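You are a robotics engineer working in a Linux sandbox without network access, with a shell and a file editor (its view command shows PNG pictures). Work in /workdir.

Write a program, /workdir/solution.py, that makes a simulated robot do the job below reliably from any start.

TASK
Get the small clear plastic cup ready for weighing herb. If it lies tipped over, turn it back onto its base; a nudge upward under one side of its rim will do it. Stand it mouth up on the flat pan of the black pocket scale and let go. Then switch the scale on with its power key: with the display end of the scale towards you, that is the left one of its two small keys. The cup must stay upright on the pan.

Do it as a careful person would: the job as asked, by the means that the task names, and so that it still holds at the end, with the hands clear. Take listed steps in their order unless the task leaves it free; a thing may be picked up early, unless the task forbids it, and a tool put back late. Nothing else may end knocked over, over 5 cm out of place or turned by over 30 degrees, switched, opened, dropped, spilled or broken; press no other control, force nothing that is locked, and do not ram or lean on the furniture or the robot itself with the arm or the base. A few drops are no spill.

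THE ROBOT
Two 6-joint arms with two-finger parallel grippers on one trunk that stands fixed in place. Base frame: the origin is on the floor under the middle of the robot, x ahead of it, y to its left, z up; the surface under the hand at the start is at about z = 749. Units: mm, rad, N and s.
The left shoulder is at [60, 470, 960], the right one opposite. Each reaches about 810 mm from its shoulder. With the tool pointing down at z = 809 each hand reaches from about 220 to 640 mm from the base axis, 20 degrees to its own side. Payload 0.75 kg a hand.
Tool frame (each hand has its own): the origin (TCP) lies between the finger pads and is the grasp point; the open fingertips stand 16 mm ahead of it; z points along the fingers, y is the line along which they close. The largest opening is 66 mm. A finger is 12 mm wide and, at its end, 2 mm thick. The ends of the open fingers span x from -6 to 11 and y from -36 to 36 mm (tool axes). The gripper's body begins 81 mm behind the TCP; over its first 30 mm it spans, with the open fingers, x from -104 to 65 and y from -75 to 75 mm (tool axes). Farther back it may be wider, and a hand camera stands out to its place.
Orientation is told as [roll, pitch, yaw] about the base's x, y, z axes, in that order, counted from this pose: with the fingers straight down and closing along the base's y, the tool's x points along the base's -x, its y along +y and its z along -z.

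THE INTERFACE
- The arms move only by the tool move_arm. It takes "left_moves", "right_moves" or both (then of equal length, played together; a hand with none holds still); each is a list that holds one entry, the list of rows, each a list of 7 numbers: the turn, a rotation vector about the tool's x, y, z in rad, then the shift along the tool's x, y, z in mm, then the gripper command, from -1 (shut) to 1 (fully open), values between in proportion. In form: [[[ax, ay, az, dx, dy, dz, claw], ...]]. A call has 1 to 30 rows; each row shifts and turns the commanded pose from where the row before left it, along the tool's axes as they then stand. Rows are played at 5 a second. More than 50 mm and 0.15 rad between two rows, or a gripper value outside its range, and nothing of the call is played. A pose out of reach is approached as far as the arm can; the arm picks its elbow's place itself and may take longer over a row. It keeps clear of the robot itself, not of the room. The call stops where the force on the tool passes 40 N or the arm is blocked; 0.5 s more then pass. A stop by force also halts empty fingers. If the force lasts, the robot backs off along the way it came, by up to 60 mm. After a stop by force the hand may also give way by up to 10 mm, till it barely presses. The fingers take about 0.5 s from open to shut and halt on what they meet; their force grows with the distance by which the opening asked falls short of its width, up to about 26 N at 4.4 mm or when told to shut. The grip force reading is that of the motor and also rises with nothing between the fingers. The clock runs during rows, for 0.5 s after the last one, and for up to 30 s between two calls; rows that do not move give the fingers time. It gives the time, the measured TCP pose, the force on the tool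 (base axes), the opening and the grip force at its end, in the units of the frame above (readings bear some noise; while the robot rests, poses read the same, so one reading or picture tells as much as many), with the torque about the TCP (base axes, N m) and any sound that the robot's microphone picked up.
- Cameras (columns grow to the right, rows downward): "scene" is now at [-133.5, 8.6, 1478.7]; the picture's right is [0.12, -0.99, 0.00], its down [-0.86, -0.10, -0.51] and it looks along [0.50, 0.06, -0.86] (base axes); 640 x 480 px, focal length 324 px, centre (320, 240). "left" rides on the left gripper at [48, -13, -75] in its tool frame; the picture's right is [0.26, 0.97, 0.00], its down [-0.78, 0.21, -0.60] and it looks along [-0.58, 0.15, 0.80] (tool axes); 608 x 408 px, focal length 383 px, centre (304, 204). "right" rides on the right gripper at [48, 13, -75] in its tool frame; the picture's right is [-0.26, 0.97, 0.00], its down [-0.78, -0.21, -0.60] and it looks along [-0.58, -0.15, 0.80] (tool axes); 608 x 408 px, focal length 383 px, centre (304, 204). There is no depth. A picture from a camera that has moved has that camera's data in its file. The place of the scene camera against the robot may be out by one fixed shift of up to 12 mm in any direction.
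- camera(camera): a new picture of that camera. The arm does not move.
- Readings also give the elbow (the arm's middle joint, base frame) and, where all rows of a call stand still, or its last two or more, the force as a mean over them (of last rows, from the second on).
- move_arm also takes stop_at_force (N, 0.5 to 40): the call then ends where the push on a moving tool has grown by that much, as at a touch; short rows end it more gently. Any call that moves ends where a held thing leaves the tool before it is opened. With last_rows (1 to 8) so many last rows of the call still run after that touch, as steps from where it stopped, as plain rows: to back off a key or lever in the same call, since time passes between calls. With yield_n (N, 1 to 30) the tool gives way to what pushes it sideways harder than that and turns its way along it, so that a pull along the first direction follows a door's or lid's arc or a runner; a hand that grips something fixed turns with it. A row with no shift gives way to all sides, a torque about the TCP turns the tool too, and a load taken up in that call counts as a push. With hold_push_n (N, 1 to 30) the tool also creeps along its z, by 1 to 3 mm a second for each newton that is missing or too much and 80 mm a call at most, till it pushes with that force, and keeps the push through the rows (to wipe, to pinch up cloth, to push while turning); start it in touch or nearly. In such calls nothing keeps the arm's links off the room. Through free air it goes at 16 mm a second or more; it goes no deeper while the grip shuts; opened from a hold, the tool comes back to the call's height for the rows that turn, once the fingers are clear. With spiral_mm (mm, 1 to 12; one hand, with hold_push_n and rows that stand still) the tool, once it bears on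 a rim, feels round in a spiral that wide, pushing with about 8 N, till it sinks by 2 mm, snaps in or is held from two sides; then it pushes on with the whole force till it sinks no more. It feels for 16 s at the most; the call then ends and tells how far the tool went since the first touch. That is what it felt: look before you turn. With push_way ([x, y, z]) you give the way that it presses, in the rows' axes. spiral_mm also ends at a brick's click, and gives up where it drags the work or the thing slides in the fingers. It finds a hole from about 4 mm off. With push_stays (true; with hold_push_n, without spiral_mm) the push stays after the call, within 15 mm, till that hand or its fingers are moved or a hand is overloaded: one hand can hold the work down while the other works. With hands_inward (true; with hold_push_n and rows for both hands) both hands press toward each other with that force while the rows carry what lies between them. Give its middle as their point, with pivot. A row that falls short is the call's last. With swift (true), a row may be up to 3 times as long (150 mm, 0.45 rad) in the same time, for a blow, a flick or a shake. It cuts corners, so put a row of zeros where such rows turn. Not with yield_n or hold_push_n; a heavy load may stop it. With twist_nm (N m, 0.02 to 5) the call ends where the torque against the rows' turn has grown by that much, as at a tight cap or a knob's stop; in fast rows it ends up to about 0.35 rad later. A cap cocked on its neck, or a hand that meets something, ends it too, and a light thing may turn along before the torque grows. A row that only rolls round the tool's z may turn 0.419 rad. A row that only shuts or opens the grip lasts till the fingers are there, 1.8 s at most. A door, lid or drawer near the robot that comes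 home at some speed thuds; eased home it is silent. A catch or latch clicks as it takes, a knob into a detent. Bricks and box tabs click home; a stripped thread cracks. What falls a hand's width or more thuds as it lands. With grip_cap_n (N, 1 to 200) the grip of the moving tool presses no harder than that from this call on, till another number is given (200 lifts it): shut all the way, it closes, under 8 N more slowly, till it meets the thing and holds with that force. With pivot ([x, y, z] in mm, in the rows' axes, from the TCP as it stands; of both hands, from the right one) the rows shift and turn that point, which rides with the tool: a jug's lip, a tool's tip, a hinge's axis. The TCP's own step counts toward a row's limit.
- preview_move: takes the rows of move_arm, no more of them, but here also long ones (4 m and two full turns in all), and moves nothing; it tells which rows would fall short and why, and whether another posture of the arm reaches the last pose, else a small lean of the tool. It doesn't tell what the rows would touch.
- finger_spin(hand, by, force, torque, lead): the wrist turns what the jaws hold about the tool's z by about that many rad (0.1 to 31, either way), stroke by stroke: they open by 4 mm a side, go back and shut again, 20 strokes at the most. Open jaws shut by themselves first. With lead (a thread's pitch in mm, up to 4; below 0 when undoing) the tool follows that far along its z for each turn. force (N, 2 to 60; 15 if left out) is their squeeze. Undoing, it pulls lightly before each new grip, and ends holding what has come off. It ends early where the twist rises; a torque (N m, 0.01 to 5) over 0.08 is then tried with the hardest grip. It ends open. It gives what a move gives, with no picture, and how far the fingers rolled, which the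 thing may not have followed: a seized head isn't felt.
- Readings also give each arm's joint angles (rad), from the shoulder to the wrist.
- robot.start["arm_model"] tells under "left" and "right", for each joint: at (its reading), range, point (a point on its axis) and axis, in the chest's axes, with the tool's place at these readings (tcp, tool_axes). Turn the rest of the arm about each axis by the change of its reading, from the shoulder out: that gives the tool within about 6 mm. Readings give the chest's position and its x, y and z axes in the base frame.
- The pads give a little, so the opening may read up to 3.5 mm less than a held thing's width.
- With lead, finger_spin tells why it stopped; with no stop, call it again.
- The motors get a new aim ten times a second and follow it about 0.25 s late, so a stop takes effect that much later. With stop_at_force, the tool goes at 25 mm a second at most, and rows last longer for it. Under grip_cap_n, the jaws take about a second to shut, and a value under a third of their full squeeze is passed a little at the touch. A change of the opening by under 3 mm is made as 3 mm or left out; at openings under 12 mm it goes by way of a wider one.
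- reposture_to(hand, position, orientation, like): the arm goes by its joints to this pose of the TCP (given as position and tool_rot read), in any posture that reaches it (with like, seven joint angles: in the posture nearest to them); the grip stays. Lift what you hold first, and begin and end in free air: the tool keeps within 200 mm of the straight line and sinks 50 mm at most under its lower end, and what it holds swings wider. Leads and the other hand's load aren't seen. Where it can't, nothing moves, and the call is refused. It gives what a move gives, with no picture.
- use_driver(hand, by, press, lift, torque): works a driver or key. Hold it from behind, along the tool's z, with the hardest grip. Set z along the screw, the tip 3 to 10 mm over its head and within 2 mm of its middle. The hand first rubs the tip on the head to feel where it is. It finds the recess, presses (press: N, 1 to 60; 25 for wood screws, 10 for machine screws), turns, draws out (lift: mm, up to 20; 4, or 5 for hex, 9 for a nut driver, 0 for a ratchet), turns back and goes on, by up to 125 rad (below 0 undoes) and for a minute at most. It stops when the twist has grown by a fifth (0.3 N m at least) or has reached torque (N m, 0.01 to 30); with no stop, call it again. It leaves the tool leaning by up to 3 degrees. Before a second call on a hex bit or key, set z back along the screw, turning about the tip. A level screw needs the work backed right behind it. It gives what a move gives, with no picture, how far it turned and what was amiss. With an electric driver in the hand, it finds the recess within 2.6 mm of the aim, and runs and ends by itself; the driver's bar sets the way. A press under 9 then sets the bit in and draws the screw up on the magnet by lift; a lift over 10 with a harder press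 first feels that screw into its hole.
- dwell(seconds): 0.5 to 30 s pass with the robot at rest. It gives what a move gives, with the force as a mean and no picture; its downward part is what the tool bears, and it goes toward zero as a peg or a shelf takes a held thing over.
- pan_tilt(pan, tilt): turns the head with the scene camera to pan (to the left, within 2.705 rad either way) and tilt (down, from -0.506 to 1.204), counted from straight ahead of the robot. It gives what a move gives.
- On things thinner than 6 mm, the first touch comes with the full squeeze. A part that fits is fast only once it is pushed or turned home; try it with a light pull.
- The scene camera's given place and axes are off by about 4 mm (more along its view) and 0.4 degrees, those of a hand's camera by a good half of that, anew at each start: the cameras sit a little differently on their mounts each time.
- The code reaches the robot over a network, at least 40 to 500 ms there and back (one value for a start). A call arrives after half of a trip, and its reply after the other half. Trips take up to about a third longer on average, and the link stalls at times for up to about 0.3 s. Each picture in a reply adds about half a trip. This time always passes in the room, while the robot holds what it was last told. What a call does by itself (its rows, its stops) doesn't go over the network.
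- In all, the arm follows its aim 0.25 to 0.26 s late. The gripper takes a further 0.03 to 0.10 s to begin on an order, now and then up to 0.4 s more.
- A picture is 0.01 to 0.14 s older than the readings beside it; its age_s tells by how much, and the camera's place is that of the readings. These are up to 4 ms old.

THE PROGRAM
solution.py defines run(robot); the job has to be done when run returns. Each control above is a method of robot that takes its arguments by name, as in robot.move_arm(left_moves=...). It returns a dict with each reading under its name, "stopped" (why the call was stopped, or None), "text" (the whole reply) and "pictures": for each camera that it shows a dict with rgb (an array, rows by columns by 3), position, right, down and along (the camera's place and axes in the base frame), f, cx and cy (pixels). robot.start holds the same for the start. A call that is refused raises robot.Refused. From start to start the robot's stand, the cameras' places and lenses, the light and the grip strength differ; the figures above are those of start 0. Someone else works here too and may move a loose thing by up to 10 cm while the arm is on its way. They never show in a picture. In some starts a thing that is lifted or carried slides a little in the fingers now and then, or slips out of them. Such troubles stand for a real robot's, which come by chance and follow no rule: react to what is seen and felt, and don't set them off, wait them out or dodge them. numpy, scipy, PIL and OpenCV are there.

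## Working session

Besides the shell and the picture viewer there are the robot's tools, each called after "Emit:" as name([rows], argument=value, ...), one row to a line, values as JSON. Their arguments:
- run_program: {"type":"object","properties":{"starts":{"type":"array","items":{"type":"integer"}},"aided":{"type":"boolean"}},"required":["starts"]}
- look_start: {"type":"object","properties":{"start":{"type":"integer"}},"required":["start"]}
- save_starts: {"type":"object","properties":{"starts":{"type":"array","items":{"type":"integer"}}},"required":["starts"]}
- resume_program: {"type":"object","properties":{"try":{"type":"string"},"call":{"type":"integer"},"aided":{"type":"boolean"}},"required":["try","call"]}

Start 0 reads:
time_s: 0.0
left_position: [327.3, 137.3, 1062.9]
left_tool_rot: [0.01, 0.007, 0.0]
left_ft_force: [-0.7, -0.3, 0.3]
left_ft_torque: [0.03, 0.01, 0.0]
left_gripper_width: 65.9
left_grip_force: 0.1
left_joint angles: [0.895, 0.244, 0.0, 1.241, 0.0, 1.669, 0.894]
left_elbow: [142.0, 367.9, 1237.1]
right_position: [326.7, -136.3, 1022.5]
right_tool_rot: [-0.01, 0.007, 0.002]
right_ft_force: [-0.2, 0.6, 0.0]
right_ft_torque: [-0.01, -0.03, -0.02]
right_gripper_width: 65.9
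right_grip_force: 0.1
right_joint angles: [0.897, 0.244, 0.0, 1.375, 0.0, 1.536, 0.894]
right_elbow: [141.1, -368.0, 1237.0]
chest position: [0.1, 0.2, 960.1]
chest axes: [[1.0, 0.0, 0.0], [0.0, 1.0, 0.0], [0.0, 0.0, 1.0]]
head pan, tilt: [0.117, 1.038]
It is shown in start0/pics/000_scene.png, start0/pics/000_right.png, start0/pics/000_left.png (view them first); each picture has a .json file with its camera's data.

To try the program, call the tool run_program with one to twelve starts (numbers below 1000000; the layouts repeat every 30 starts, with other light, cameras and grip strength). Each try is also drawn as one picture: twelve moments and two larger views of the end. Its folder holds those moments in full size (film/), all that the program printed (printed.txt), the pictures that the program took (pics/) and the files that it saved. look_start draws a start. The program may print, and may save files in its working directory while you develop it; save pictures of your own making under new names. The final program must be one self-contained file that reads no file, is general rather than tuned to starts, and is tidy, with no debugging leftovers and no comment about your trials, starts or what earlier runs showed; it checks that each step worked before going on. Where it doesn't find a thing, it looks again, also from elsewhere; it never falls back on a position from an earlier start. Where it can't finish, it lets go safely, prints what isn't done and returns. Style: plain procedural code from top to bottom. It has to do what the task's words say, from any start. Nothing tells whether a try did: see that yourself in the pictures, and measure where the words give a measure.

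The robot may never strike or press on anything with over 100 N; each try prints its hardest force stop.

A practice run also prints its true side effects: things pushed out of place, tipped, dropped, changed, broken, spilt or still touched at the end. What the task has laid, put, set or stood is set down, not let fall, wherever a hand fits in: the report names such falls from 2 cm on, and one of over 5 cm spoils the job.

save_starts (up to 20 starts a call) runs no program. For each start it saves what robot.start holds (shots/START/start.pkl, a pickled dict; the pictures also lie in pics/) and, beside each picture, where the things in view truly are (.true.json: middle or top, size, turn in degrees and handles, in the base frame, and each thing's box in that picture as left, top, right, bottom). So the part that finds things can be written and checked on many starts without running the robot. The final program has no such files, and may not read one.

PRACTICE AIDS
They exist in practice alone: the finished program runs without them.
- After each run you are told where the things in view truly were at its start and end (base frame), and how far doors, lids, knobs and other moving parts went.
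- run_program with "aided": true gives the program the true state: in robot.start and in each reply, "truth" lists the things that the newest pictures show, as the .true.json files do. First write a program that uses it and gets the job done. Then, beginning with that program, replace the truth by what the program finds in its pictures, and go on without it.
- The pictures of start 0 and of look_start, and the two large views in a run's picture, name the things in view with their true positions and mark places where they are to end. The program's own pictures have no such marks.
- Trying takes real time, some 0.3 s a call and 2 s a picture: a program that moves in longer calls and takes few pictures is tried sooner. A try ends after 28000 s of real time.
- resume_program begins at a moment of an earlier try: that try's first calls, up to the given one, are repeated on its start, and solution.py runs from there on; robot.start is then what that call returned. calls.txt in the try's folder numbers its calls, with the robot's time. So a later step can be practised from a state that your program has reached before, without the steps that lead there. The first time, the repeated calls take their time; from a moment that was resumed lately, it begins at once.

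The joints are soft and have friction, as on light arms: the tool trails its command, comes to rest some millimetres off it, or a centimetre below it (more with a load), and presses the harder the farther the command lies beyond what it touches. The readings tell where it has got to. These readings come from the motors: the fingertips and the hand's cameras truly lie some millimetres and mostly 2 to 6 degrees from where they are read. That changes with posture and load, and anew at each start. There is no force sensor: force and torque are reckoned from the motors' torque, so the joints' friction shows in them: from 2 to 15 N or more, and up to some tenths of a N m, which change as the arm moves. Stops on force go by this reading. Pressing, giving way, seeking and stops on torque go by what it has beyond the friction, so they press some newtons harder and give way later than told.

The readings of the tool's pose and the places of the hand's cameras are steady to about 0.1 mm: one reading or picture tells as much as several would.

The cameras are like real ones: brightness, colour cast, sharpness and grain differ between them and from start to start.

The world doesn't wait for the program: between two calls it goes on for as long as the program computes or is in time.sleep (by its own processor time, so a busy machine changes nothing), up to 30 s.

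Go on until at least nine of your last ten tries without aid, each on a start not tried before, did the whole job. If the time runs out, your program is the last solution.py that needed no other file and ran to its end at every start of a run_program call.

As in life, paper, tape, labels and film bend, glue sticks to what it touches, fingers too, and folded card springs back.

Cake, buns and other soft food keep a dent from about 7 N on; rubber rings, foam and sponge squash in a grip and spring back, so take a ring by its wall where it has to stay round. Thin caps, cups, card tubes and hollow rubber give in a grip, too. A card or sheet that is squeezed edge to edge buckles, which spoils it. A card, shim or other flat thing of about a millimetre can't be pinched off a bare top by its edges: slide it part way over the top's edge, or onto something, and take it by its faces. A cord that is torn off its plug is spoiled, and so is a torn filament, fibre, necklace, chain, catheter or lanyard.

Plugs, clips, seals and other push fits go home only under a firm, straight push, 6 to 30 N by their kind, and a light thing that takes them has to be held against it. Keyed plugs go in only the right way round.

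```bash
cd /workdir; ls -laR . | head -50; cat start0/pics/*.json; nproc; free -g; python3 -c "import cv2, scipy, numpy; print(cv2.__version__, scipy.__version__, numpy.__version__)"
```

```text
.:
total 16
drwxr-xr-x  4 agent agent 4096 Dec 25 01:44 .
drwxr-xr-x 22 root  root  4096 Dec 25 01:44 ..
drwxr-xr-x  2 agent agent 4096 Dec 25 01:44 pics
drwxr-xr-x  3 agent agent 4096 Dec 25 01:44 start0

./pics:
total 8
drwxr-xr-x 2 agent agent 4096 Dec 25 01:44 .
drwxr-xr-x 4 agent agent 4096 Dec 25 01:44 ..

./start0:
total 12
drwxr-xr-x 3 agent agent 4096 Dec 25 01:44 .
drwxr-xr-x 4 agent agent 4096 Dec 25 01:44 ..
drwxr-xr-x 2 agent agent 4096 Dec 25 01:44 pics

./start0/pics:
total 1228
drwxr-xr-x 2 agent agent   4096 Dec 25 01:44 .
drwxr-xr-x 3 agent agent   4096 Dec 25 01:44 ..
-rw-r--r-- 1 agent agent    193 Jan  1  1970 000_left.json
-rw-r--r-- 1 agent agent 376917 Jan  1  1970 000_left.png
-rw-r--r-- 1 agent agent    198 Jan  1  1970 000_right.json
-rw-r--r-- 1 agent agent 378372 Jan  1  1970 000_right.png
-rw-r--r-- 1 agent agent    195 Jan  1  1970 000_scene.json
-rw-r--r-- 1 agent agent 471980 Jan  1  1970 000_scene.png
{"position": [280.1, 123.7, 1137.2], "right": [-0.2551, 0.9669, 0.0105], "down": [0.7787, 0.1989, 0.595], "along": [0.5732, 0.16, -0.8037], "f": 383.3, "cx": 304.0, "cy": 204.0, "age_s": 0.127}{"position": [279.8, -123.1, 1098.9], "right": [0.2552, 0.9669, -0.0113], "down": [0.779, -0.1987, 0.5947], "along": [0.5727, -0.1605, -0.8039], "f": 383.3, "cx": 304.0, "cy": 204.0, "age_s": 0.112}{"position": [-133.5, 8.6, 1478.7], "right": [0.1166, -0.9932, 0.0], "down": [-0.8556, -0.1005, -0.5077], "along": [0.5043, 0.0592, -0.8615], "f": 324.2, "cx": 320.0, "cy": 240.0, "age_s": 0.125}2
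               total        used        free      shared  buff/cache   available
Mem:               3           0           3           0           0           3
Swap:              0           0           0
4.12.0 1.16.1 2.3.5
```

View /workdir/start0/pics/000_scene.png

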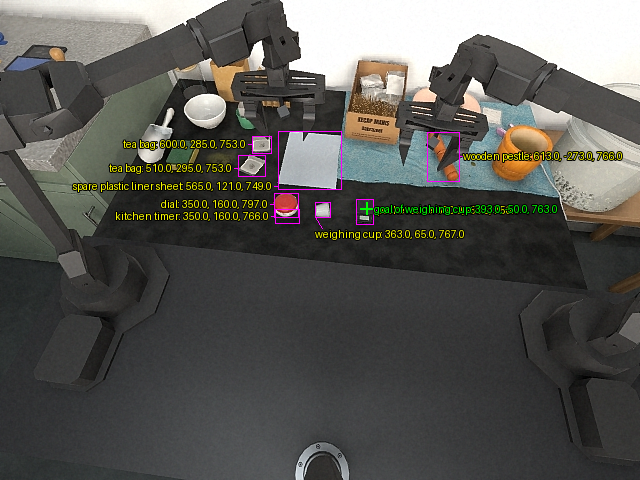

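View /workdir/start0/pics/000_right.png

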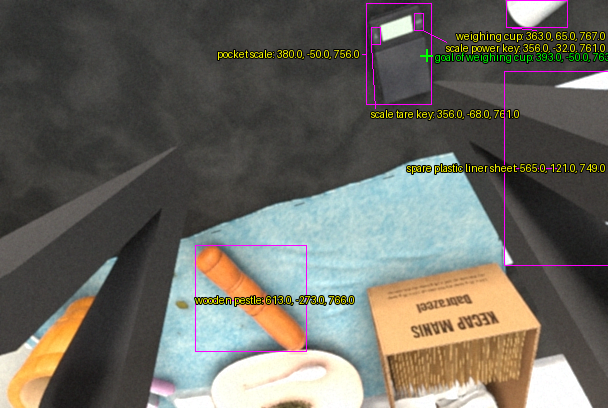

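View /workdir/start0/pics/000_left.png

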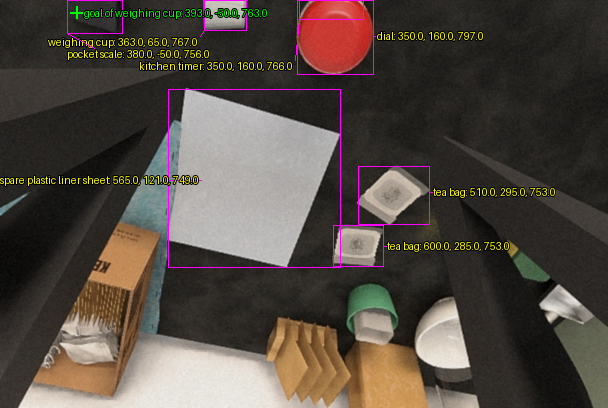

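Emit:
save_starts(starts=[0,1,2,3,4,5,6,7,8,9,10,11,12,13,14,15,16,17,18,19])

```text
shots/0: start.pkl, pics/000_scene.true.json, pics/000_right.true.json, pics/000_left.true.json
shots/1: start.pkl, pics/000_scene.true.json, pics/000_right.true.json, pics/000_left.true.json
shots/2: start.pkl, pics/000_scene.true.json, pics/000_right.true.json, pics/000_left.true.json
shots/3: start.pkl, pics/000_scene.true.json, pics/000_right.true.json, pics/000_left.true.json
shots/4: start.pkl, pics/000_scene.true.json, pics/000_right.true.json, pics/000_left.true.json
shots/5: start.pkl, pics/000_scene.true.json, pics/000_right.true.json, pics/000_left.true.json
shots/6: start.pkl, pics/000_scene.true.json, pics/000_right.true.json, pics/000_left.true.json
shots/7: start.pkl, pics/000_scene.true.json, pics/000_right.true.json, pics/000_left.true.json
shots/8: start.pkl, pics/000_scene.true.json, pics/000_right.true.json, pics/000_left.true.json
shots/9: start.pkl, pics/000_scene.true.json, pics/000_right.true.json, pics/000_left.true.json
shots/10: start.pkl, pics/000_scene.true.json, pics/000_right.true.json, pics/000_left.true.json
shots/11: start.pkl, pics/000_scene.true.json, pics/000_right.true.json, pics/000_left.true.json
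shots/12: start.pkl, pics/000_scene.true.json, pics/000_right.true.json, pics/000_left.true.json
shots/13: start.pkl, pics/000_scene.true.json, pics/000_right.true.json, pics/000_left.true.json
shots/14: start.pkl, pics/000_scene.true.json, pics/000_right.true.json, pics/000_left.true.json
shots/15: start.pkl, pics/000_scene.true.json, pics/000_right.true.json, pics/000_left.true.json
shots/16: start.pkl, pics/000_scene.true.json, pics/000_right.true.json, pics/000_left.true.json
shots/17: start.pkl, pics/000_scene.true.json, pics/000_right.true.json, pics/000_left.true.json
shots/18: start.pkl, pics/000_scene.true.json, pics/000_right.true.json, pics/000_left.true.json
shots/19: start.pkl, pics/000_scene.true.json, pics/000_right.true.json, pics/000_left.true.json
```

Emit:
save_starts(starts=[20,21,22,23,24,25,26,27,28,29])

```text
shots/20: start.pkl, pics/000_scene.true.json, pics/000_right.true.json, pics/000_left.true.json
shots/21: start.pkl, pics/000_scene.true.json, pics/000_right.true.json, pics/000_left.true.json
shots/22: start.pkl, pics/000_scene.true.json, pics/000_right.true.json, pics/000_left.true.json
shots/23: start.pkl, pics/000_scene.true.json, pics/000_right.true.json, pics/000_left.true.json
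shots/24: start.pkl, pics/000_scene.true.json, pics/000_right.true.json, pics/000_left.true.json
shots/25: start.pkl, pics/000_scene.true.json, pics/000_right.true.json, pics/000_left.true.json
shots/26: start.pkl, pics/000_scene.true.json, pics/000_right.true.json, pics/000_left.true.json
shots/27: start.pkl, pics/000_scene.true.json, pics/000_right.true.json, pics/000_left.true.json
shots/28: start.pkl, pics/000_scene.true.json, pics/000_right.true.json, pics/000_left.true.json
shots/29: start.pkl, pics/000_scene.true.json, pics/000_right.true.json, pics/000_left.true.json
```

```bash
cd /workdir; ls shots/0/pics; cat shots/0/pics/000_scene.true.json; echo; python3 -c "
import pickle, pprint, numpy as np
s=pickle.load(open('shots/0/start.pkl','rb'))
for k,v in s.items():
    if k=='pictures':
        for c,p in v.items(): print(c,{a:(b if a!='rgb' else b.shape) for a,b in p.items()})
    else: print(k, ':', v)
"
```

```text
000_left.json
000_left.png
000_left.true.json
000_right.json
000_right.png
000_right.true.json
000_scene.json
000_scene.png
000_scene.true.json
{"time_s": 0.0, "things": [{"name": "weighing cup", "centre": [363.0, 65.0, 767.0], "size": [42.0, 41.0, 35.0], "yaw": -158.0, "tilt": 80, "foot_top_z": [736.0, 799.0], "box": [315, 202, 330, 217]}, {"name": "scale pan", "top": [393.0, -50.0, 763.0], "size": [43.0, 47.0], "yaw": -90.0}, {"name": "scale power key", "centre": [356.0, -32.0, 761.0], "handles": [[356.0, -32.0, 762.0]], "moves": "slides", "axis": [0.0, 0.0, -1.0], "now": -0.0, "shut_open": [0.0, 1.0]}, {"name": "dial", "centre": [350.0, 160.0, 797.0], "moves": "turns", "axis": [0.0, 0.0, -1.0], "pivot": [350.0, 160.0, 789.0], "now": -0.0, "shut_open": [0.0, 355.0], "box": [274, 193, 298, 217]}, {"name": "scale tare key", "centre": [356.0, -68.0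, 761.0], "handles": [[356.0, -68.0, 762.0]], "moves": "slides", "axis": [0.0, 0.0, -1.0], "now": -0.0, "shut_open": [0.0, 1.0]}, {"name": "pocket scale", "centre": [380.0, -50.0, 756.0], "size": [44.0, 73.0, 14.0], "yaw": -90.0, "tilt": 0, "foot_top_z": [749.0, 763.0], "box": [356, 199, 373, 224]}, {"name": "kitchen timer", "centre": [350.0, 160.0, 766.0], "size": [62.0, 62.0, 34.0], "yaw": -90.0, "tilt": 0, "foot_top_z": [749.0, 784.0], "box": [275, 209, 299, 223]}, {"name": "spare plastic liner sheet", "centre": [565.0, 121.0, 749.0], "corners": [[675.0, 37.0, 750.0], [675.0, 206.0, 749.0], [455.0, 206.0, 749.0], [455.0, 36.0, 749.0]], "top_z": 750.0, "own_corners": [[455.0, 206.0, 749.0], [455.0, 36.0, 749.0], [675.0, 37.0, 750.0], [675.0, 206.0, 749.0]], "lies_open": 1.0, "box": [278, 131, 341, 189]}, {"name": "tea bag", "centre": [510.0, 295.0, 753.0], "corners": [[551.0, 309.0, 757.0], [487.0, 333.0, 757.0], [469.0, 281.0, 757.0], [532.0, 257.0, 757.0]], "top_z": 757.0, "box": [238, 155, 265, 176]}, {"name": "wooden pestle", "centre": [613.0, -273.0, 766.0], "size": [194.0, 35.0, 35.0], "yaw": 16.0, "tilt": 9, "foot_top_z": [746.0, 787.0], "box": [427, 132, 459, 181]}, {"name": "tea bag", "centre": [600.0, 285.0, 753.0], "corners": [[639.0, 265.0, 757.0], [627.0, 319.0, 757.0], [561.0, 305.0, 757.0], [572.0, 251.0, 757.0]], "top_z": 757.0, "box": [252, 136, 271, 153]}]}
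stopped : None
text : time_s: 0.0
left_position: [327.3, 137.3, 1062.9]
left_tool_rot: [0.01, 0.007, 0.0]
left_ft_force: [-0.7, -0.3, 0.3]
left_ft_torque: [0.03, 0.01, 0.0]
left_gripper_width: 65.9
left_grip_force: 0.1
left_joint angles: [0.895, 0.244, 0.0, 1.241, 0.0, 1.669, 0.894]
left_elbow: [142.0, 367.9, 1237.1]
right_position: [326.7, -136.3, 1022.5]
right_tool_rot: [-0.01, 0.007, 0.002]
right_ft_force: [-0.2, 0.6, 0.0]
right_ft_torque: [-0.01, -0.03, -0.02]
right_gripper_width: 65.9
right_grip_force: 0.1
right_joint angles: [0.897, 0.244, 0.0, 1.375, 0.0, 1.536, 0.894]
right_elbow: [141.1, -368.0, 1237.0]
chest position: [0.1, 0.2, 960.1]
chest axes: [[1.0, 0.0, 0.0], [0.0, 1.0, 0.0], [0.0, 0.0, 1.0]]
head pan, tilt: [0.117, 1.038]
time_s : 0.0
left_position : [327.3, 137.3, 1062.9]
left_tool_rot : [0.01, 0.007, 0.0]
left_ft_force : [-0.7, -0.3, 0.3]
left_ft_torque : [0.03, 0.01, 0.0]
left_gripper_width : 65.9
left_grip_force : 0.1
left_joint angles : [0.895, 0.244, 0.0, 1.241, 0.0, 1.669, 0.894]
left_elbow : [142.0, 367.9, 1237.1]
right_position : [326.7, -136.3, 1022.5]
right_tool_rot : [-0.01, 0.007, 0.002]
right_ft_force : [-0.2, 0.6, 0.0]
right_ft_torque : [-0.01, -0.03, -0.02]
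right_gripper_width : 65.9
right_grip_force : 0.1
right_joint angles : [0.897, 0.244, 0.0, 1.375, 0.0, 1.536, 0.894]
right_elbow : [141.1, -368.0, 1237.0]
chest position : [0.1, 0.2, 960.1]
chest axes : [[1.0, 0.0, 0.0], [0.0, 1.0, 0.0], [0.0, 0.0, 1.0]]
head pan, tilt : [0.117, 1.038]
scene {'position': array([-133.5,    8.6, 1478.7]), 'right': array([ 0.1166, -0.9932,  0.    ]), 'down': array([-0.8556, -0.1005, -0.5077]), 'along': array([ 0.5043,  0.0592, -0.8615]), 'f': 324.2, 'cx': 320.0, 'cy': 240.0, 'age_s': 0.125, 'rgb': (480, 640, 3)}
right {'position': array([ 279.8, -123.1, 1098.9]), 'right': array([ 0.2552,  0.9669, -0.0113]), 'down': array([ 0.779 , -0.1987,  0.5947]), 'along': array([ 0.5727, -0.1605, -0.8039]), 'f': 383.3, 'cx': 304.0, 'cy': 204.0, 'age_s': 0.112, 'rgb': (408, 608, 3)}
left {'position': array([ 280.1,  123.7, 1137.2]), 'right': array([-0.2551,  0.9669,  0.0105]), 'down': array([0.7787, 0.1989, 0.595 ]), 'along': array([ 0.5732,  0.16  , -0.8037]), 'f': 383.3, 'cx': 304.0, 'cy': 204.0, 'age_s': 0.127, 'rgb': (408, 608, 3)}
arm_model : {'left': {'at': [0.89466, 0.24382, 0.0, 1.24093, -0.00052, 1.66906, 0.89361], 'range': [[-3.05433, 3.05433], [-1.81514, 1.22173], [0.0, 0.0], [0.03491, 3.10669], [-3.05433, 3.05433], [-1.8326, 2.19911], [-3.05433, 3.05433]], 'point': [[60.0, 470.0, -48.0], [60.0, 470.0, 0.0], [60.0, 470.0, 0.0], [141.5, 368.4, 276.7], [266.2, 213.0, 293.9], [328.6, 135.3, 302.5], [327.8, 136.4, 197.8]], 'axis': [[0.0, 0.0, -1.0], [0.78, 0.6258, 0.0], [0.0, 0.0, 0.0], [0.78, 0.6258, 0.0], [-0.6235, 0.7771, -0.086], [0.7799, 0.6259, 0.0006], [0.0072, -0.0099, 0.9999]], 'slides': [False, False, False, False, False, False, False], 'tcp': [327.2, 137.3, 102.8], 'tool_axes': [[-1.0, 0.0001, 0.0064], [0.0002, 1.0, 0.0099], [-0.0064, 0.0099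, -0.9999]]}, 'right': {'at': [0.8964, 0.24382, 0.0, 1.37567, 0.0, 1.53537, 0.89431], 'range': [[-3.05433, 3.05433], [-1.81514, 1.22173], [0.0, 0.0], [0.03491, 3.10669], [-3.05433, 3.05433], [-1.8326, 2.19911], [-3.05433, 3.05433]], 'point': [[60.0, -470.0, -48.1], [60.0, -470.0, 0.0], [60.0, -470.0, 0.0], [141.3, -368.3, 276.8], [266.0, -212.3, 267.1], [328.4, -134.2, 262.2], [327.5, -135.3, 157.5]], 'axis': [[0.0, 0.0, 1.0], [-0.7811, 0.6244, 0.0], [0.0, 0.0, 0.0], [-0.7811, 0.6244, 0.0], [0.6236, 0.7802, -0.0485], [-0.7811, 0.6244, 0.0], [-0.0081, -0.0103, -0.9999]], 'slides': [False, False, False, False, False, False, False], 'tcp': [326.8, -136.3, 62.5], 'tool_axes': [[-1.0, -0.0013, 0.0074], [-0.0014, 0.9999, -0.0102], [-0.0074, -0.0103, -0.9999]]}}
```

```bash
cd /workdir; cat > lay.py <<'E'
import json,pickle,numpy as np,sys
for i in range(30):
    T={}
    for c in ['scene','left','right']:
        for t in json.load(open(f'shots/{i}/pics/000_{c}.true.json'))['things']:
            T.setdefault(t['name'],t)
    s=pickle.load(open(f'shots/{i}/start.pkl','rb'))
    c=T.get('weighing cup');sc=T.get('pocket scale');p=T.get('scale power key');tm=T.get('kitchen timer');pan=T.get('scale pan');ta=T.get('scale tare key')
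    print(i,'cup',c and (c['centre'],c['size'],c['yaw'],c['tilt']),'scale',sc and (sc['centre'],sc['size'],sc['yaw']),'pan',pan and (pan['top'],pan['size']),'pow',p and p['centre'],'tare',ta and ta['centre'],'timer',tm and tm['centre'])
    print('     ',s['left_position'],s['right_position'],s['pictures']['scene']['position'],s['pictures']['scene']['f'],s['pictures']['left']['f'],[k for k in T if k not in ('weighing cup','pocket scale','scale power key','kitchen timer','scale pan','scale tare key','dial')])
E
python3 lay.py
python3 -c "
from PIL import Image
for k in range(5):
    im=Image.new('RGB',(1920,1000))
    for j in range(6):
        i=k*6+j
        a=Image.open(f'shots/{i}/pics/000_scene.png').crop((160,50,480,300)).resize((640,500),Image.LANCZOS)
        im.paste(a,((j%3)*640,(j//3)*500))
    im.save(f'/tmp/m{k}.png')
"
```

```text
0 cup ([363.0, 65.0, 767.0], [42.0, 41.0, 35.0], -158.0, 80) scale ([380.0, -50.0, 756.0], [44.0, 73.0, 14.0], -90.0) pan ([393.0, -50.0, 763.0], [43.0, 47.0]) pow [356.0, -32.0, 761.0] tare [356.0, -68.0, 761.0] timer [350.0, 160.0, 766.0]
      [327.3, 137.3, 1062.9] [326.7, -136.3, 1022.5] [-133.5    8.6 1478.7] 324.2 383.3 ['spare plastic liner sheet', 'tea bag', 'wooden pestle']
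1 cup ([463.0, 64.0, 767.0], [42.0, 41.0, 35.0], -158.0, 80) scale ([480.0, -50.0, 756.0], [44.0, 73.0, 14.0], -90.0) pan ([492.0, -50.0, 763.0], [43.0, 47.0]) pow None tare [456.0, -68.0, 761.0] timer [450.0, 160.0, 766.0]
      [323.7, 143.8, 1049.5] [330.1, -128.4, 1049.9] [-1.108e+02 -1.000e+00  1.510e+03] 239.6 383.3 ['tea bag']
2 cup ([363.0, 14.0, 767.0], [42.0, 41.0, 35.0], -158.0, 80) scale ([380.0, -100.0, 756.0], [44.0, 73.0, 14.0], -90.0) pan ([392.0, -100.0, 763.0], [43.0, 47.0]) pow None tare None timer [350.0, 110.0, 766.0]
      [397.0, 131.2, 973.7] [383.0, -167.0, 972.8] [-124.8  -13.3 1489.1] 265.4 383.3 ['tea bag', 'spare plastic liner sheet', 'wooden pestle', 'sealed sachet']
3 cup ([413.0, 14.0, 767.0], [42.0, 41.0, 35.0], -158.0, 80) scale ([430.0, -100.0, 756.0], [44.0, 73.0, 14.0], -90.0) pan ([442.0, -100.0, 763.0], [43.0, 47.0]) pow [406.0, -82.0, 761.0] tare [406.0, -118.0, 761.0] timer [400.0, 110.0, 766.0]
      [341.2, 95.7, 1034.7] [370.0, -194.6, 1006.8] [-115.3    9.1 1502.2] 267.3 383.3 ['tea bag', 'spare plastic liner sheet', 'wooden pestle']
4 cup ([363.0, 64.0, 767.0], [42.0, 41.0, 35.0], -158.0, 80) scale ([380.0, -50.0, 756.0], [44.0, 73.0, 14.0], -90.0) pan ([392.0, -50.0, 763.0], [43.0, 47.0]) pow [356.0, -32.0, 761.0] tare [356.0, -68.0, 761.0] timer [350.0, 160.0, 766.0]
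      [325.8, 138.2, 1002.7] [336.9, -107.6, 1000.6] [-134.2    5.1 1477.8] 238.5 383.3 ['spare plastic liner sheet', 'tea bag', 'wooden pestle', 'sealed sachet']
5 cup ([463.0, 64.0, 767.0], [42.0, 41.0, 35.0], -158.0, 80) scale ([480.0, -50.0, 756.0], [44.0, 73.0, 14.0], -90.0) pan ([492.0, -50.0, 763.0], [43.0, 47.0]) pow None tare None timer [450.0, 160.0, 766.0]
      [360.2, 212.8, 988.0] [317.5, -157.2, 1047.0] [-119.6   12.8 1496. ] 326.9 383.3 ['tea bag', 'spare plastic liner sheet', 'sponge']
6 cup ([363.0, 14.0, 767.0], [42.0, 41.0, 35.0], -158.0, 80) scale ([380.0, -100.0, 756.0], [44.0, 73.0, 14.0], -90.0) pan ([392.0, -100.0, 763.0], [43.0, 47.0]) pow None tare None timer [350.0, 110.0, 766.0]
      [332.1, 122.6, 1001.5] [415.8, -216.6, 974.4] [-141.   -19.7 1474.1] 238.9 383.3 ['wooden pestle', 'tea bag', 'spare plastic liner sheet', 'sealed sachet']
7 cup ([413.0, 14.0, 767.0], [42.0, 41.0, 35.0], -158.0, 80) scale ([430.0, -100.0, 756.0], [44.0, 73.0, 14.0], -90.0) pan ([442.0, -100.0, 763.0], [43.0, 47.0]) pow [406.0, -82.0, 761.0] tare [406.0, -118.0, 761.0] timer [400.0, 110.0, 766.0]
      [383.2, 165.5, 960.9] [367.7, -198.8, 999.4] [-125.9  -28.7 1492.7] 270.9 383.3 ['tea bag', 'spare plastic liner sheet', 'sponge', 'wooden pestle', 'open filter bag', 'filling beaker', 'sealed sachet']
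8 cup ([363.0, 64.0, 767.0], [42.0, 41.0, 35.0], -158.0, 80) scale ([380.0, -50.0, 756.0], [44.0, 73.0, 14.0], -90.0) pan ([392.0, -50.0, 763.0], [43.0, 47.0]) pow [356.0, -32.0, 761.0] tare [356.0, -68.0, 761.0] timer [350.0, 160.0, 766.0]
      [392.4, 145.3, 980.1] [317.8, -155.5, 1025.0] [-134.    24.8 1481.8] 273.9 383.3 ['spare plastic liner sheet', 'tea bag', 'sealed sachet']
9 cup ([463.0, 64.0, 767.0], [42.0, 41.0, 35.0], -158.0, 80) scale ([480.0, -50.0, 756.0], [44.0, 73.0, 14.0], -90.0) pan ([492.0, -50.0, 763.0], [43.0, 47.0]) pow [456.0, -32.0, 761.0] tare [456.0, -68.0, 761.0] timer [450.0, 160.0, 766.0]
      [313.0, 166.8, 1052.1] [374.2, -187.0, 993.3] [-128.6   32.7 1491.2] 286.5 383.3 ['wooden pestle', 'tea bag']
10 cup ([363.0, 14.0, 767.0], [42.0, 41.0, 35.0], -158.0, 80) scale ([380.0, -100.0, 756.0], [44.0, 73.0, 14.0], -90.0) pan ([392.0, -100.0, 763.0], [43.0, 47.0]) pow None tare None timer [350.0, 110.0, 766.0]
      [343.4, 85.0, 1011.3] [378.8, -176.3, 960.6] [-116.    -2.  1500.2] 285.2 383.3 ['wooden pestle', 'spare plastic liner sheet', 'tea bag', 'sealed sachet']
11 cup ([413.0, 14.0, 767.0], [42.0, 41.0, 35.0], -158.0, 80) scale ([430.0, -100.0, 756.0], [44.0, 73.0, 14.0], -90.0) pan ([442.0, -100.0, 763.0], [43.0, 47.0]) pow [406.0, -82.0, 761.0] tare [406.0, -118.0, 761.0] timer [400.0, 110.0, 766.0]
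      [397.0, 130.0, 953.1] [372.1, -190.5, 1009.0] [-117.2   20.3 1502.1] 238.7 383.3 ['tea bag', 'spare plastic liner sheet', 'wooden pestle', 'sponge', 'open filter bag', 'filling beaker', 'sealed sachet']
12 cup ([363.0, 64.0, 767.0], [42.0, 41.0, 35.0], -158.0, 80) scale ([380.0, -50.0, 756.0], [44.0, 73.0, 14.0], -90.0) pan ([392.0, -50.0, 763.0], [43.0, 47.0]) pow [356.0, -32.0, 761.0] tare [356.0, -68.0, 761.0] timer [350.0, 160.0, 766.0]
      [324.5, 142.2, 1050.4] [327.6, -134.1, 1010.9] [-133.6   27.4 1483.3] 253.1 383.3 ['tea bag', 'spare plastic liner sheet', 'wooden pestle', 'sealed sachet']
13 cup ([463.0, 64.0, 767.0], [42.0, 41.0, 35.0], -158.0, 80) scale ([480.0, -50.0, 756.0], [44.0, 73.0, 14.0], -90.0) pan ([492.0, -50.0, 763.0], [43.0, 47.0]) pow [456.0, -32.0, 761.0] tare [456.0, -68.0, 761.0] timer [450.0, 160.0, 766.0]
      [307.8, 175.8, 1061.6] [331.0, -125.9, 996.8] [-134.2   16.9 1479.6] 261.9 383.3 []
14 cup ([363.0, 14.0, 767.0], [42.0, 41.0, 35.0], -158.0, 80) scale ([380.0, -100.0, 756.0], [44.0, 73.0, 14.0], -90.0) pan ([392.0, -100.0, 763.0], [43.0, 47.0]) pow None tare None timer [350.0, 110.0, 766.0]
      [336.1, 112.2, 1039.9] [400.7, -217.8, 1010.5] [-128.   12. 1485.] 314.5 383.3 ['wooden pestle', 'tea bag', 'spare plastic liner sheet', 'sealed sachet']
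15 cup ([413.0, 15.0, 767.0], [42.0, 41.0, 35.0], -158.0, 80) scale ([430.0, -100.0, 756.0], [44.0, 73.0, 14.0], -90.0) pan ([443.0, -100.0, 763.0], [43.0, 47.0]) pow [406.0, -82.0, 761.0] tare [406.0, -118.0, 761.0] timer [400.0, 110.0, 766.0]
      [344.6, 82.9, 1031.1] [358.3, -216.2, 1052.2] [-115.1   14.  1503.6] 259.0 383.3 ['tea bag', 'spare plastic liner sheet', 'wooden pestle']
16 cup ([363.0, 65.0, 767.0], [42.0, 41.0, 35.0], -158.0, 80) scale ([380.0, -50.0, 756.0], [44.0, 73.0, 14.0], -90.0) pan ([393.0, -50.0, 763.0], [43.0, 47.0]) pow [356.0, -32.0, 761.0] tare [356.0, -68.0, 761.0] timer [350.0, 160.0, 766.0]
      [321.6, 149.4, 1053.9] [278.0, -82.0, 1041.6] [-1.3880e+02  1.3000e+00  1.4736e+03] 302.0 383.3 ['tea bag', 'spare plastic liner sheet']
17 cup ([463.0, 64.0, 767.0], [42.0, 41.0, 35.0], -158.0, 80) scale ([480.0, -50.0, 756.0], [44.0, 73.0, 14.0], -90.0) pan ([492.0, -50.0, 763.0], [43.0, 47.0]) pow [456.0, -32.0, 761.0] tare [456.0, -68.0, 761.0] timer [450.0, 160.0, 766.0]
      [367.4, 200.5, 978.4] [402.3, -112.5, 955.4] [-115.   -16.1 1504.5] 292.5 383.3 ['tea bag', 'spare plastic liner sheet', 'wooden pestle', 'sponge']
18 cup ([363.0, 14.0, 767.0], [42.0, 41.0, 35.0], -158.0, 80) scale ([380.0, -100.0, 756.0], [44.0, 73.0, 14.0], -90.0) pan ([392.0, -100.0, 763.0], [43.0, 47.0]) pow None tare None timer [350.0, 110.0, 766.0]
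      [345.4, 78.9, 969.5] [426.7, -278.3, 1002.0] [-1.4260e+02 -4.0000e-01  1.4705e+03] 317.8 383.3 ['wooden pestle', 'spare plastic liner sheet', 'tea bag', 'wooden mortar', 'sealed sachet']
19 cup ([413.0, 15.0, 767.0], [42.0, 41.0, 35.0], -158.0, 80) scale ([430.0, -100.0, 756.0], [44.0, 73.0, 14.0], -90.0) pan ([443.0, -100.0, 763.0], [43.0, 47.0]) pow None tare None timer [400.0, 110.0, 766.0]
      [396.0, 133.3, 953.7] [461.6, -300.0, 990.9] [-138.1   -9.3 1474.7] 241.3 383.3 ['tea bag', 'wooden pestle', 'spare plastic liner sheet', 'wooden mortar', 'sealed sachet']
20 cup ([413.0, 14.0, 767.0], [42.0, 41.0, 35.0], -158.0, 80) scale ([430.0, -100.0, 756.0], [44.0, 73.0, 14.0], -90.0) pan ([442.0, -100.0, 763.0], [43.0, 47.0]) pow [406.0, -82.0, 761.0] tare [406.0, -118.0, 761.0] timer [400.0, 110.0, 766.0]
      [331.9, 124.6, 1036.0] [327.9, -133.7, 1031.2] [-123.9   11.1 1489.6] 295.9 383.3 ['tea bag', 'spare plastic liner sheet']
21 cup ([413.0, 15.0, 767.0], [42.0, 41.0, 35.0], -158.0, 80) scale ([430.0, -100.0, 756.0], [44.0, 73.0, 14.0], -90.0) pan ([443.0, -100.0, 763.0], [43.0, 47.0]) pow [406.0, -82.0, 761.0] tare [406.0, -118.0, 761.0] timer [400.0, 110.0, 766.0]
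      [399.0, 125.3, 967.6] [359.6, -213.8, 1038.3] [-118.1    8.9 1497.6] 258.1 383.3 ['tea bag', 'spare plastic liner sheet', 'wooden pestle', 'sponge', 'open filter bag', 'filling beaker', 'sealed sachet']
22 cup ([413.0, 14.0, 767.0], [42.0, 41.0, 35.0], -158.0, 80) scale ([430.0, -100.0, 756.0], [44.0, 73.0, 14.0], -90.0) pan ([442.0, -100.0, 763.0], [43.0, 47.0]) pow None tare None timer [400.0, 110.0, 766.0]
      [394.3, 138.9, 971.8] [422.8, -274.5, 1007.9] [-114.1    3.2 1503.6] 268.0 383.3 ['tea bag', 'spare plastic liner sheet', 'wooden pestle', 'wooden mortar', 'sponge', 'sealed sachet']
23 cup ([413.0, 14.0, 767.0], [42.0, 41.0, 35.0], -158.0, 80) scale ([430.0, -100.0, 756.0], [44.0, 73.0, 14.0], -90.0) pan ([442.0, -100.0, 763.0], [43.0, 47.0]) pow [406.0, -82.0, 761.0] tare None timer [400.0, 110.0, 766.0]
      [335.9, 112.0, 1015.4] [416.4, -188.2, 959.0] [-136.3   27.  1480.4] 270.5 383.3 ['wooden pestle', 'tea bag', 'sealed sachet', 'spare plastic liner sheet']
24 cup ([413.0, 14.0, 767.0], [42.0, 41.0, 35.0], -158.0, 80) scale ([430.0, -100.0, 756.0], [44.0, 73.0, 14.0], -90.0) pan ([442.0, -100.0, 763.0], [43.0, 47.0]) pow None tare None timer [400.0, 110.0, 766.0]
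      [324.9, 139.8, 1002.6] [427.8, -231.3, 960.3] [-121.4   33.9 1501.8] 242.4 383.3 ['wooden pestle', 'tea bag', 'sealed sachet']
25 cup ([413.0, 14.0, 767.0], [42.0, 41.0, 35.0], -158.0, 80) scale ([430.0, -100.0, 756.0], [44.0, 73.0, 14.0], -90.0) pan ([442.0, -100.0, 763.0], [43.0, 47.0]) pow [406.0, -82.0, 761.0] tare [406.0, -118.0, 761.0] timer [400.0, 110.0, 766.0]
      [330.4, 126.4, 1018.0] [324.6, -141.8, 1051.9] [-134.4    6.1 1477.7] 309.0 383.3 ['tea bag', 'spare plastic liner sheet']
26 cup ([413.0, 14.0, 767.0], [42.0, 41.0, 35.0], -158.0, 80) scale ([430.0, -100.0, 756.0], [44.0, 73.0, 14.0], -90.0) pan ([442.0, -100.0, 763.0], [43.0, 47.0]) pow [406.0, -82.0, 761.0] tare [406.0, -118.0, 761.0] timer [400.0, 110.0, 766.0]
      [342.5, 90.9, 995.9] [367.0, -200.4, 1025.1] [-138.1   13.  1475.1] 293.2 383.3 ['tea bag', 'spare plastic liner sheet', 'wooden pestle']
27 cup ([413.0, 15.0, 767.0], [42.0, 41.0, 35.0], -158.0, 80) scale ([430.0, -100.0, 756.0], [44.0, 73.0, 14.0], -90.0) pan ([443.0, -100.0, 763.0], [43.0, 47.0]) pow [406.0, -82.0, 761.0] tare [406.0, -118.0, 761.0] timer [400.0, 110.0, 766.0]
      [344.2, 84.3, 994.9] [357.1, -217.9, 1046.0] [-116.5   20.8 1503.7] 264.9 383.3 ['tea bag', 'spare plastic liner sheet', 'wooden pestle']
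28 cup ([413.0, 14.0, 767.0], [42.0, 41.0, 35.0], -158.0, 80) scale ([430.0, -100.0, 756.0], [44.0, 73.0, 14.0], -90.0) pan ([442.0, -100.0, 763.0], [43.0, 47.0]) pow [406.0, -82.0, 761.0] tare [406.0, -118.0, 761.0] timer [400.0, 110.0, 766.0]
      [344.5, 83.6, 1009.2] [371.8, -191.5, 1004.4] [-126.5   -4.5 1485.8] 249.1 383.3 ['tea bag', 'spare plastic liner sheet', 'wooden pestle', 'sealed sachet']
29 cup ([413.0, 15.0, 767.0], [42.0, 41.0, 35.0], -158.0, 80) scale ([430.0, -100.0, 756.0], [44.0, 73.0, 14.0], -90.0) pan ([443.0, -100.0, 763.0], [43.0, 47.0]) pow [406.0, -82.0, 761.0] tare None timer [400.0, 110.0, 766.0]
      [340.6, 96.0, 969.9] [422.3, -251.8, 984.5] [-142.5   10.1 1471.2] 286.1 383.3 ['wooden pestle', 'tea bag', 'spare plastic liner sheet', 'wooden mortar', 'sealed sachet']
```

View /tmp/m0.png

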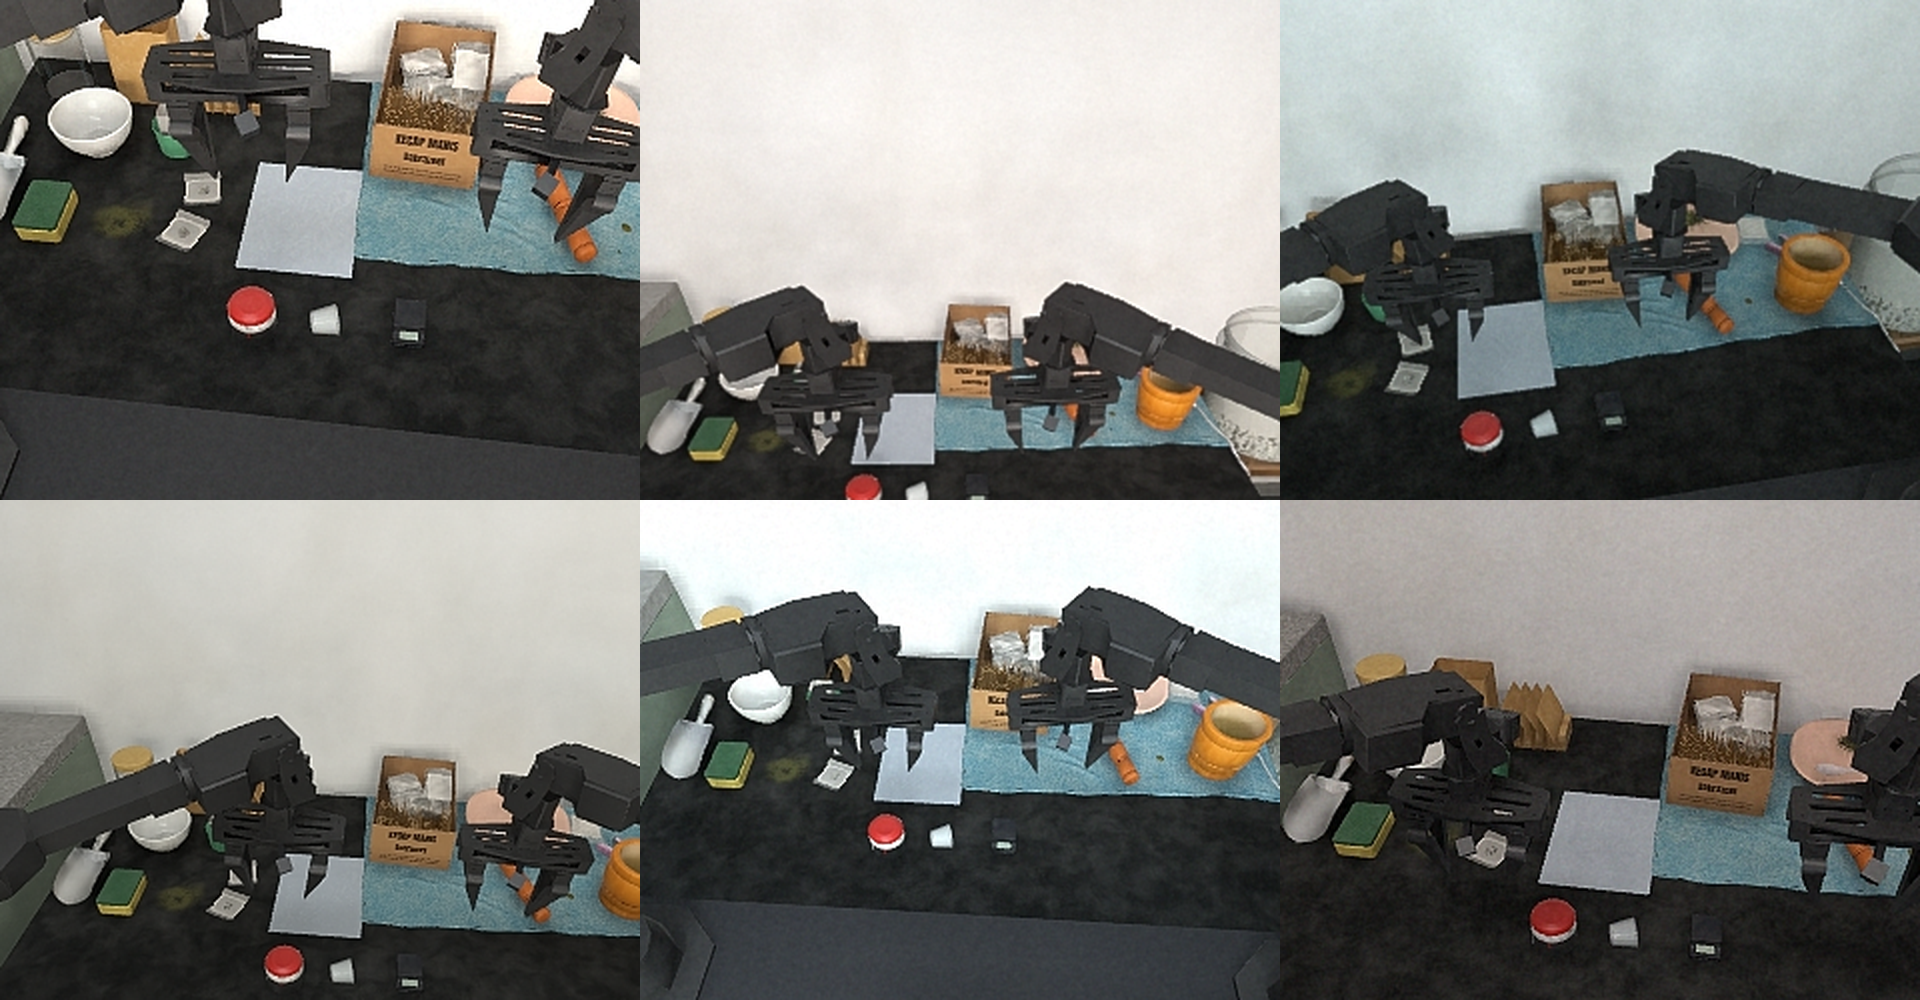

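```bash
cd /workdir; python3 -c "
from PIL import Image
im=Image.new('RGB',(608*3,408*2))
for j,(i,c) in enumerate([(1,'left'),(1,'right'),(13,'left'),(13,'right'),(16,'right'),(5,'right')]):
    im.paste(Image.open(f'shots/{i}/pics/000_{c}.png'),((j%3)*608,(j//3)*408))
im.save('/tmp/h.png')
"; cat shots/13/pics/000_left.true.json
```

```text
{"time_s": 0.0, "things": [{"name": "weighing cup", "centre": [463.0, 64.0, 767.0], "size": [42.0, 41.0, 35.0], "yaw": -158.0, "tilt": 80, "foot_top_z": [736.0, 799.0], "box": [139, 88, 177, 128]}, {"name": "scale pan", "top": [492.0, -50.0, 763.0], "size": [43.0, 47.0], "yaw": -90.0}, {"name": "scale power key", "centre": [456.0, -32.0, 761.0], "handles": [[456.0, -32.0, 762.0]], "moves": "slides", "axis": [0.0, 0.0, -1.0], "now": -0.0, "shut_open": [0.0, 1.0], "box": [58, 62, 64, 75]}, {"name": "scale tare key", "centre": [456.0, -68.0, 761.0], "handles": [[456.0, -68.0, 762.0]], "moves": "slides", "axis": [0.0, 0.0, -1.0], "now": -0.0, "shut_open": [0.0, 1.0], "box": [17, 48, 25, 61]}, {"name": "pocket scale", "centre": [480.0, -50.0, 756.0], "size": [44.0, 73.0, 14.0], "yaw": -90.0, "tilt": 0, "foot_top_z": [749.0, 763.0], "box": [17, 39, 70, 103]}, {"name": "dial", "centre": [450.0, 160.0, 797.0], "moves": "turns", "axis": [0.0, 0.0, -1.0], "pivot": [450.0, 160.0, 789.0], "now": -0.0, "shut_open": [0.0, 355.0], "box": [214, 111, 278, 175]}, {"name": "kitchen timer", "centre": [450.0, 160.0, 766.0], "size": [62.0, 62.0, 34.0], "yaw": -90.0, "tilt": 0, "foot_top_z": [749.0, 784.0], "box": [221, 99, 281, 142]}]}
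```

View /tmp/h.png

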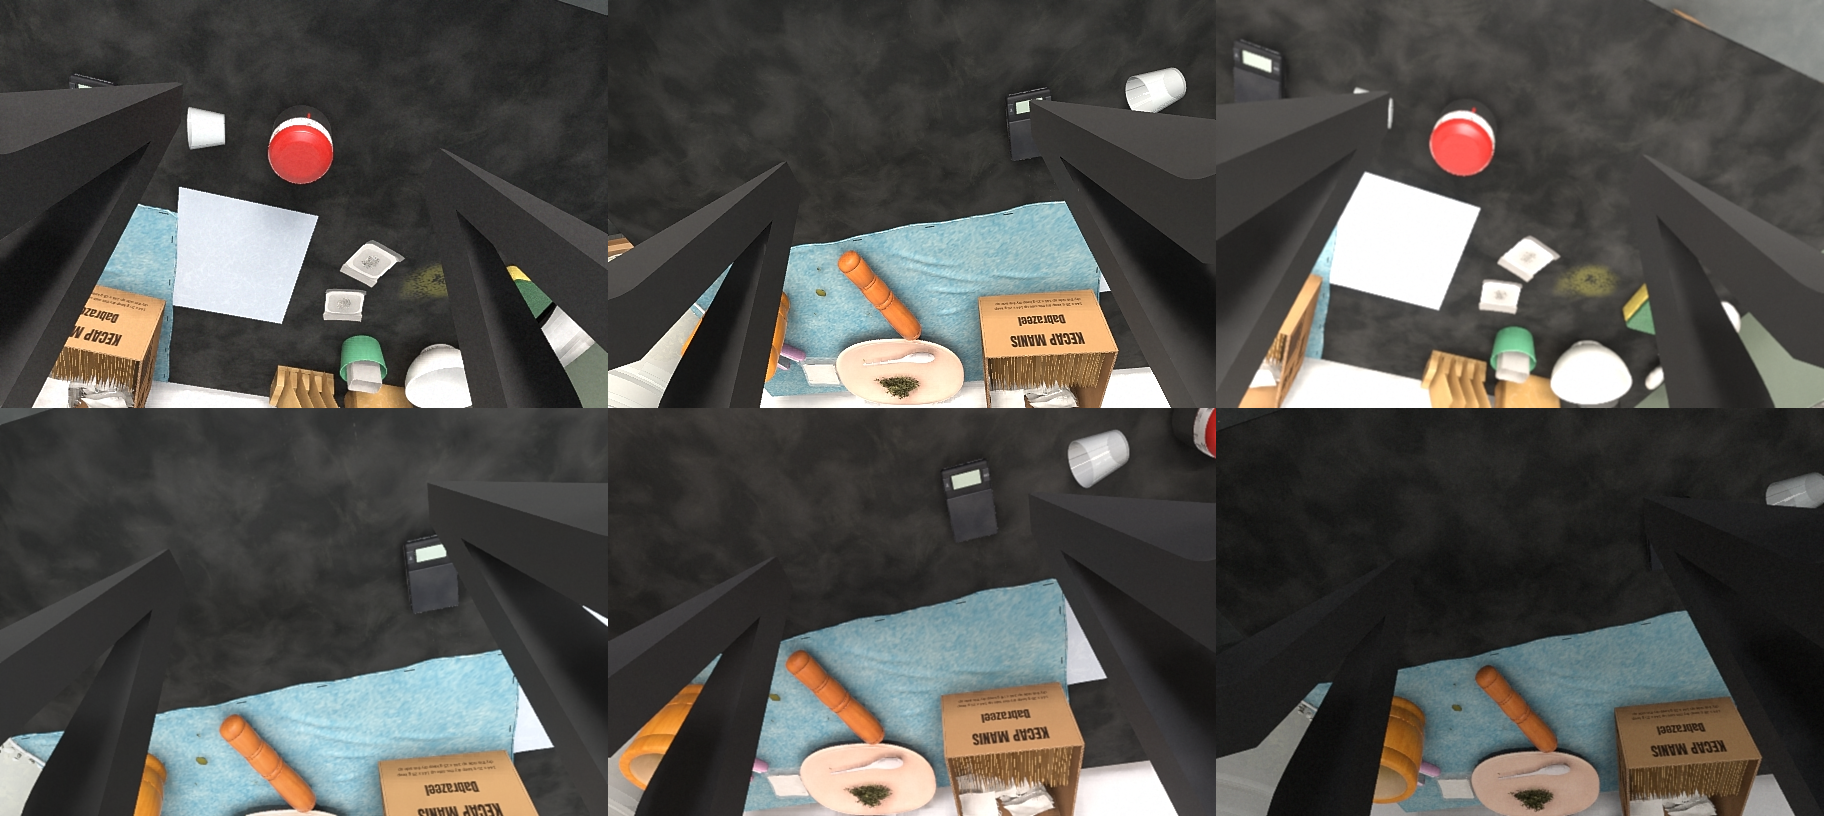

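```bash
mkdir -p /workdir/dev; cd /workdir; cat > dev/base.py <<'E'
import pickle
import numpy as np
from scipy.spatial.transform import Rotation as Rot
DOWN = np.diag([-1.0, 1.0, -1.0])
LOG = []
CMD = {}
def rpy(r):
    return Rot.from_euler('xyz', r).as_matrix() @ DOWN
def pose(rep, hand):
    return np.array(rep[hand + '_position'], float), rpy(rep[hand + '_tool_rot'])
def log(tag, rep):
    LOG.append((tag, rep, {k: (v[0].copy(), v[1].copy(), v[2]) for k, v in CMD.items()}))
    return rep
def save():
    pickle.dump(LOG, open('log.pkl', 'wb'))
def init(robot):
    for h in ('left', 'right'):
        p, R = pose(robot.start, h)
        CMD[h] = [p, R, 1.0]
    log('start', robot.start)
def rows_to(hand, p, R, claw, step=30.0, turn=0.12, n=None):
    p0, R0, c0 = CMD[hand]
    rv = Rot.from_matrix(R0.T @ R).as_rotvec()
    n = n or max(1, int(np.ceil(max(np.linalg.norm(p - p0) / step, np.linalg.norm(rv) / turn))))
    rows = []
    Rk = R0
    for k in range(n):
        rows.append([*(rv / n), *(Rk.T @ (p - p0) / n), claw])
        Rk = Rk @ Rot.from_rotvec(rv / n).as_matrix()
    CMD[hand] = [np.array(p, float), R, claw]
    return [[float(x) for x in r] for r in rows]
def go(robot, hand, p, R, claw=None, tag='', step=30.0, turn=0.12, still=0, **kw):
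    claw = CMD[hand][2] if claw is None else claw
    p = np.array(p, float)
    rows = rows_to(hand, p, R, claw, step, turn) + [[0, 0, 0, 0, 0, 0, claw]] * still
    for i in range(0, len(rows), 30):
        rep = robot.move_arm(**{hand + '_moves': [rows[i:i + 30]]}, **kw)
    q, Q = pose(rep, hand)
    print(tag, 't', rep['time_s'], 'cmd', p.round(1), 'err', (q - p).round(1), 'rot err', np.degrees(Rot.from_matrix(Q @ R.T).as_rotvec()).round(1), 'F', rep[hand + '_ft_force'], 'w', rep[hand + '_gripper_width'], 'stopped', rep['stopped'], list(rep.get('pictures', {})))
    return log(tag, rep)
def snap(robot, cam, tag=''):
    return log('pic_' + cam + '_' + tag, robot.camera(camera=cam))
E
cat dev/base.py > solution.py; cat >> solution.py <<'E'
def run(robot):
    init(robot)
    print([m for m in dir(robot) if not m.startswith('_')])
    r = go(robot, 'right', [400, -50, 900], DOWN, tag='a')
    print(r['text']); print(r.keys())
    r = snap(robot, 'right'); print(r['text'])
    go(robot, 'right', [380, -50, 830], DOWN, tag='b'); snap(robot, 'right')
    go(robot, 'right', [380, -50, 830], DOWN, tag='b2', still=3)
    go(robot, 'right', [382, -50, 830], DOWN, tag='b3')
    go(robot, 'right', [384, -50, 830], DOWN, tag='b4')
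    go(robot, 'right', [386, -50, 830], DOWN, tag='b5')
    go(robot, 'right', [388, -50, 830], DOWN, tag='b6')
    go(robot, 'right', [386, -50, 830], DOWN, tag='b7')
    go(robot, 'right', [384, -50, 830], DOWN, tag='b8')
    go(robot, 'right', [382, -50, 830], DOWN, tag='b9')
    go(robot, 'right', [380, -50, 830], DOWN, tag='b10')
    go(robot, 'right', [370, -50, 805], DOWN, tag='c'); snap(robot, 'right')
    go(robot, 'right', [356, -32, 805], DOWN, claw=-1, tag='d', still=3); snap(robot, 'right'); snap(robot, 'scene')
    go(robot, 'right', [356, -32, 880], DOWN, claw=1, tag='e')
    go(robot, 'left', [330, 300, 1000], DOWN, tag='f')
    go(robot, 'right', [363, 64, 880], DOWN, claw=1, tag='g'); snap(robot, 'right')
    go(robot, 'right', [363, 55, 830], DOWN, claw=1, tag='h'); snap(robot, 'right'); snap(robot, 'scene')
    go(robot, 'right', [363, 0, 850], DOWN, claw=1, tag='i')
    R = Rot.from_euler('z', np.pi / 2).as_matrix() @ DOWN
    go(robot, 'right', [363, 20, 850], R, claw=1, tag='j'); snap(robot, 'right'); snap(robot, 'scene')
    R2 = Rot.from_euler('x', np.radians(35)).as_matrix() @ R
    go(robot, 'right', [363, 20, 820], R2, claw=1, tag='k'); snap(robot, 'right'); snap(robot, 'scene')
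    go(robot, 'right', [363, 20, 820], R2, claw=-1, tag='l', still=3); snap(robot, 'right'); snap(robot, 'scene')
    save()
E
```

```text
(no output)
```

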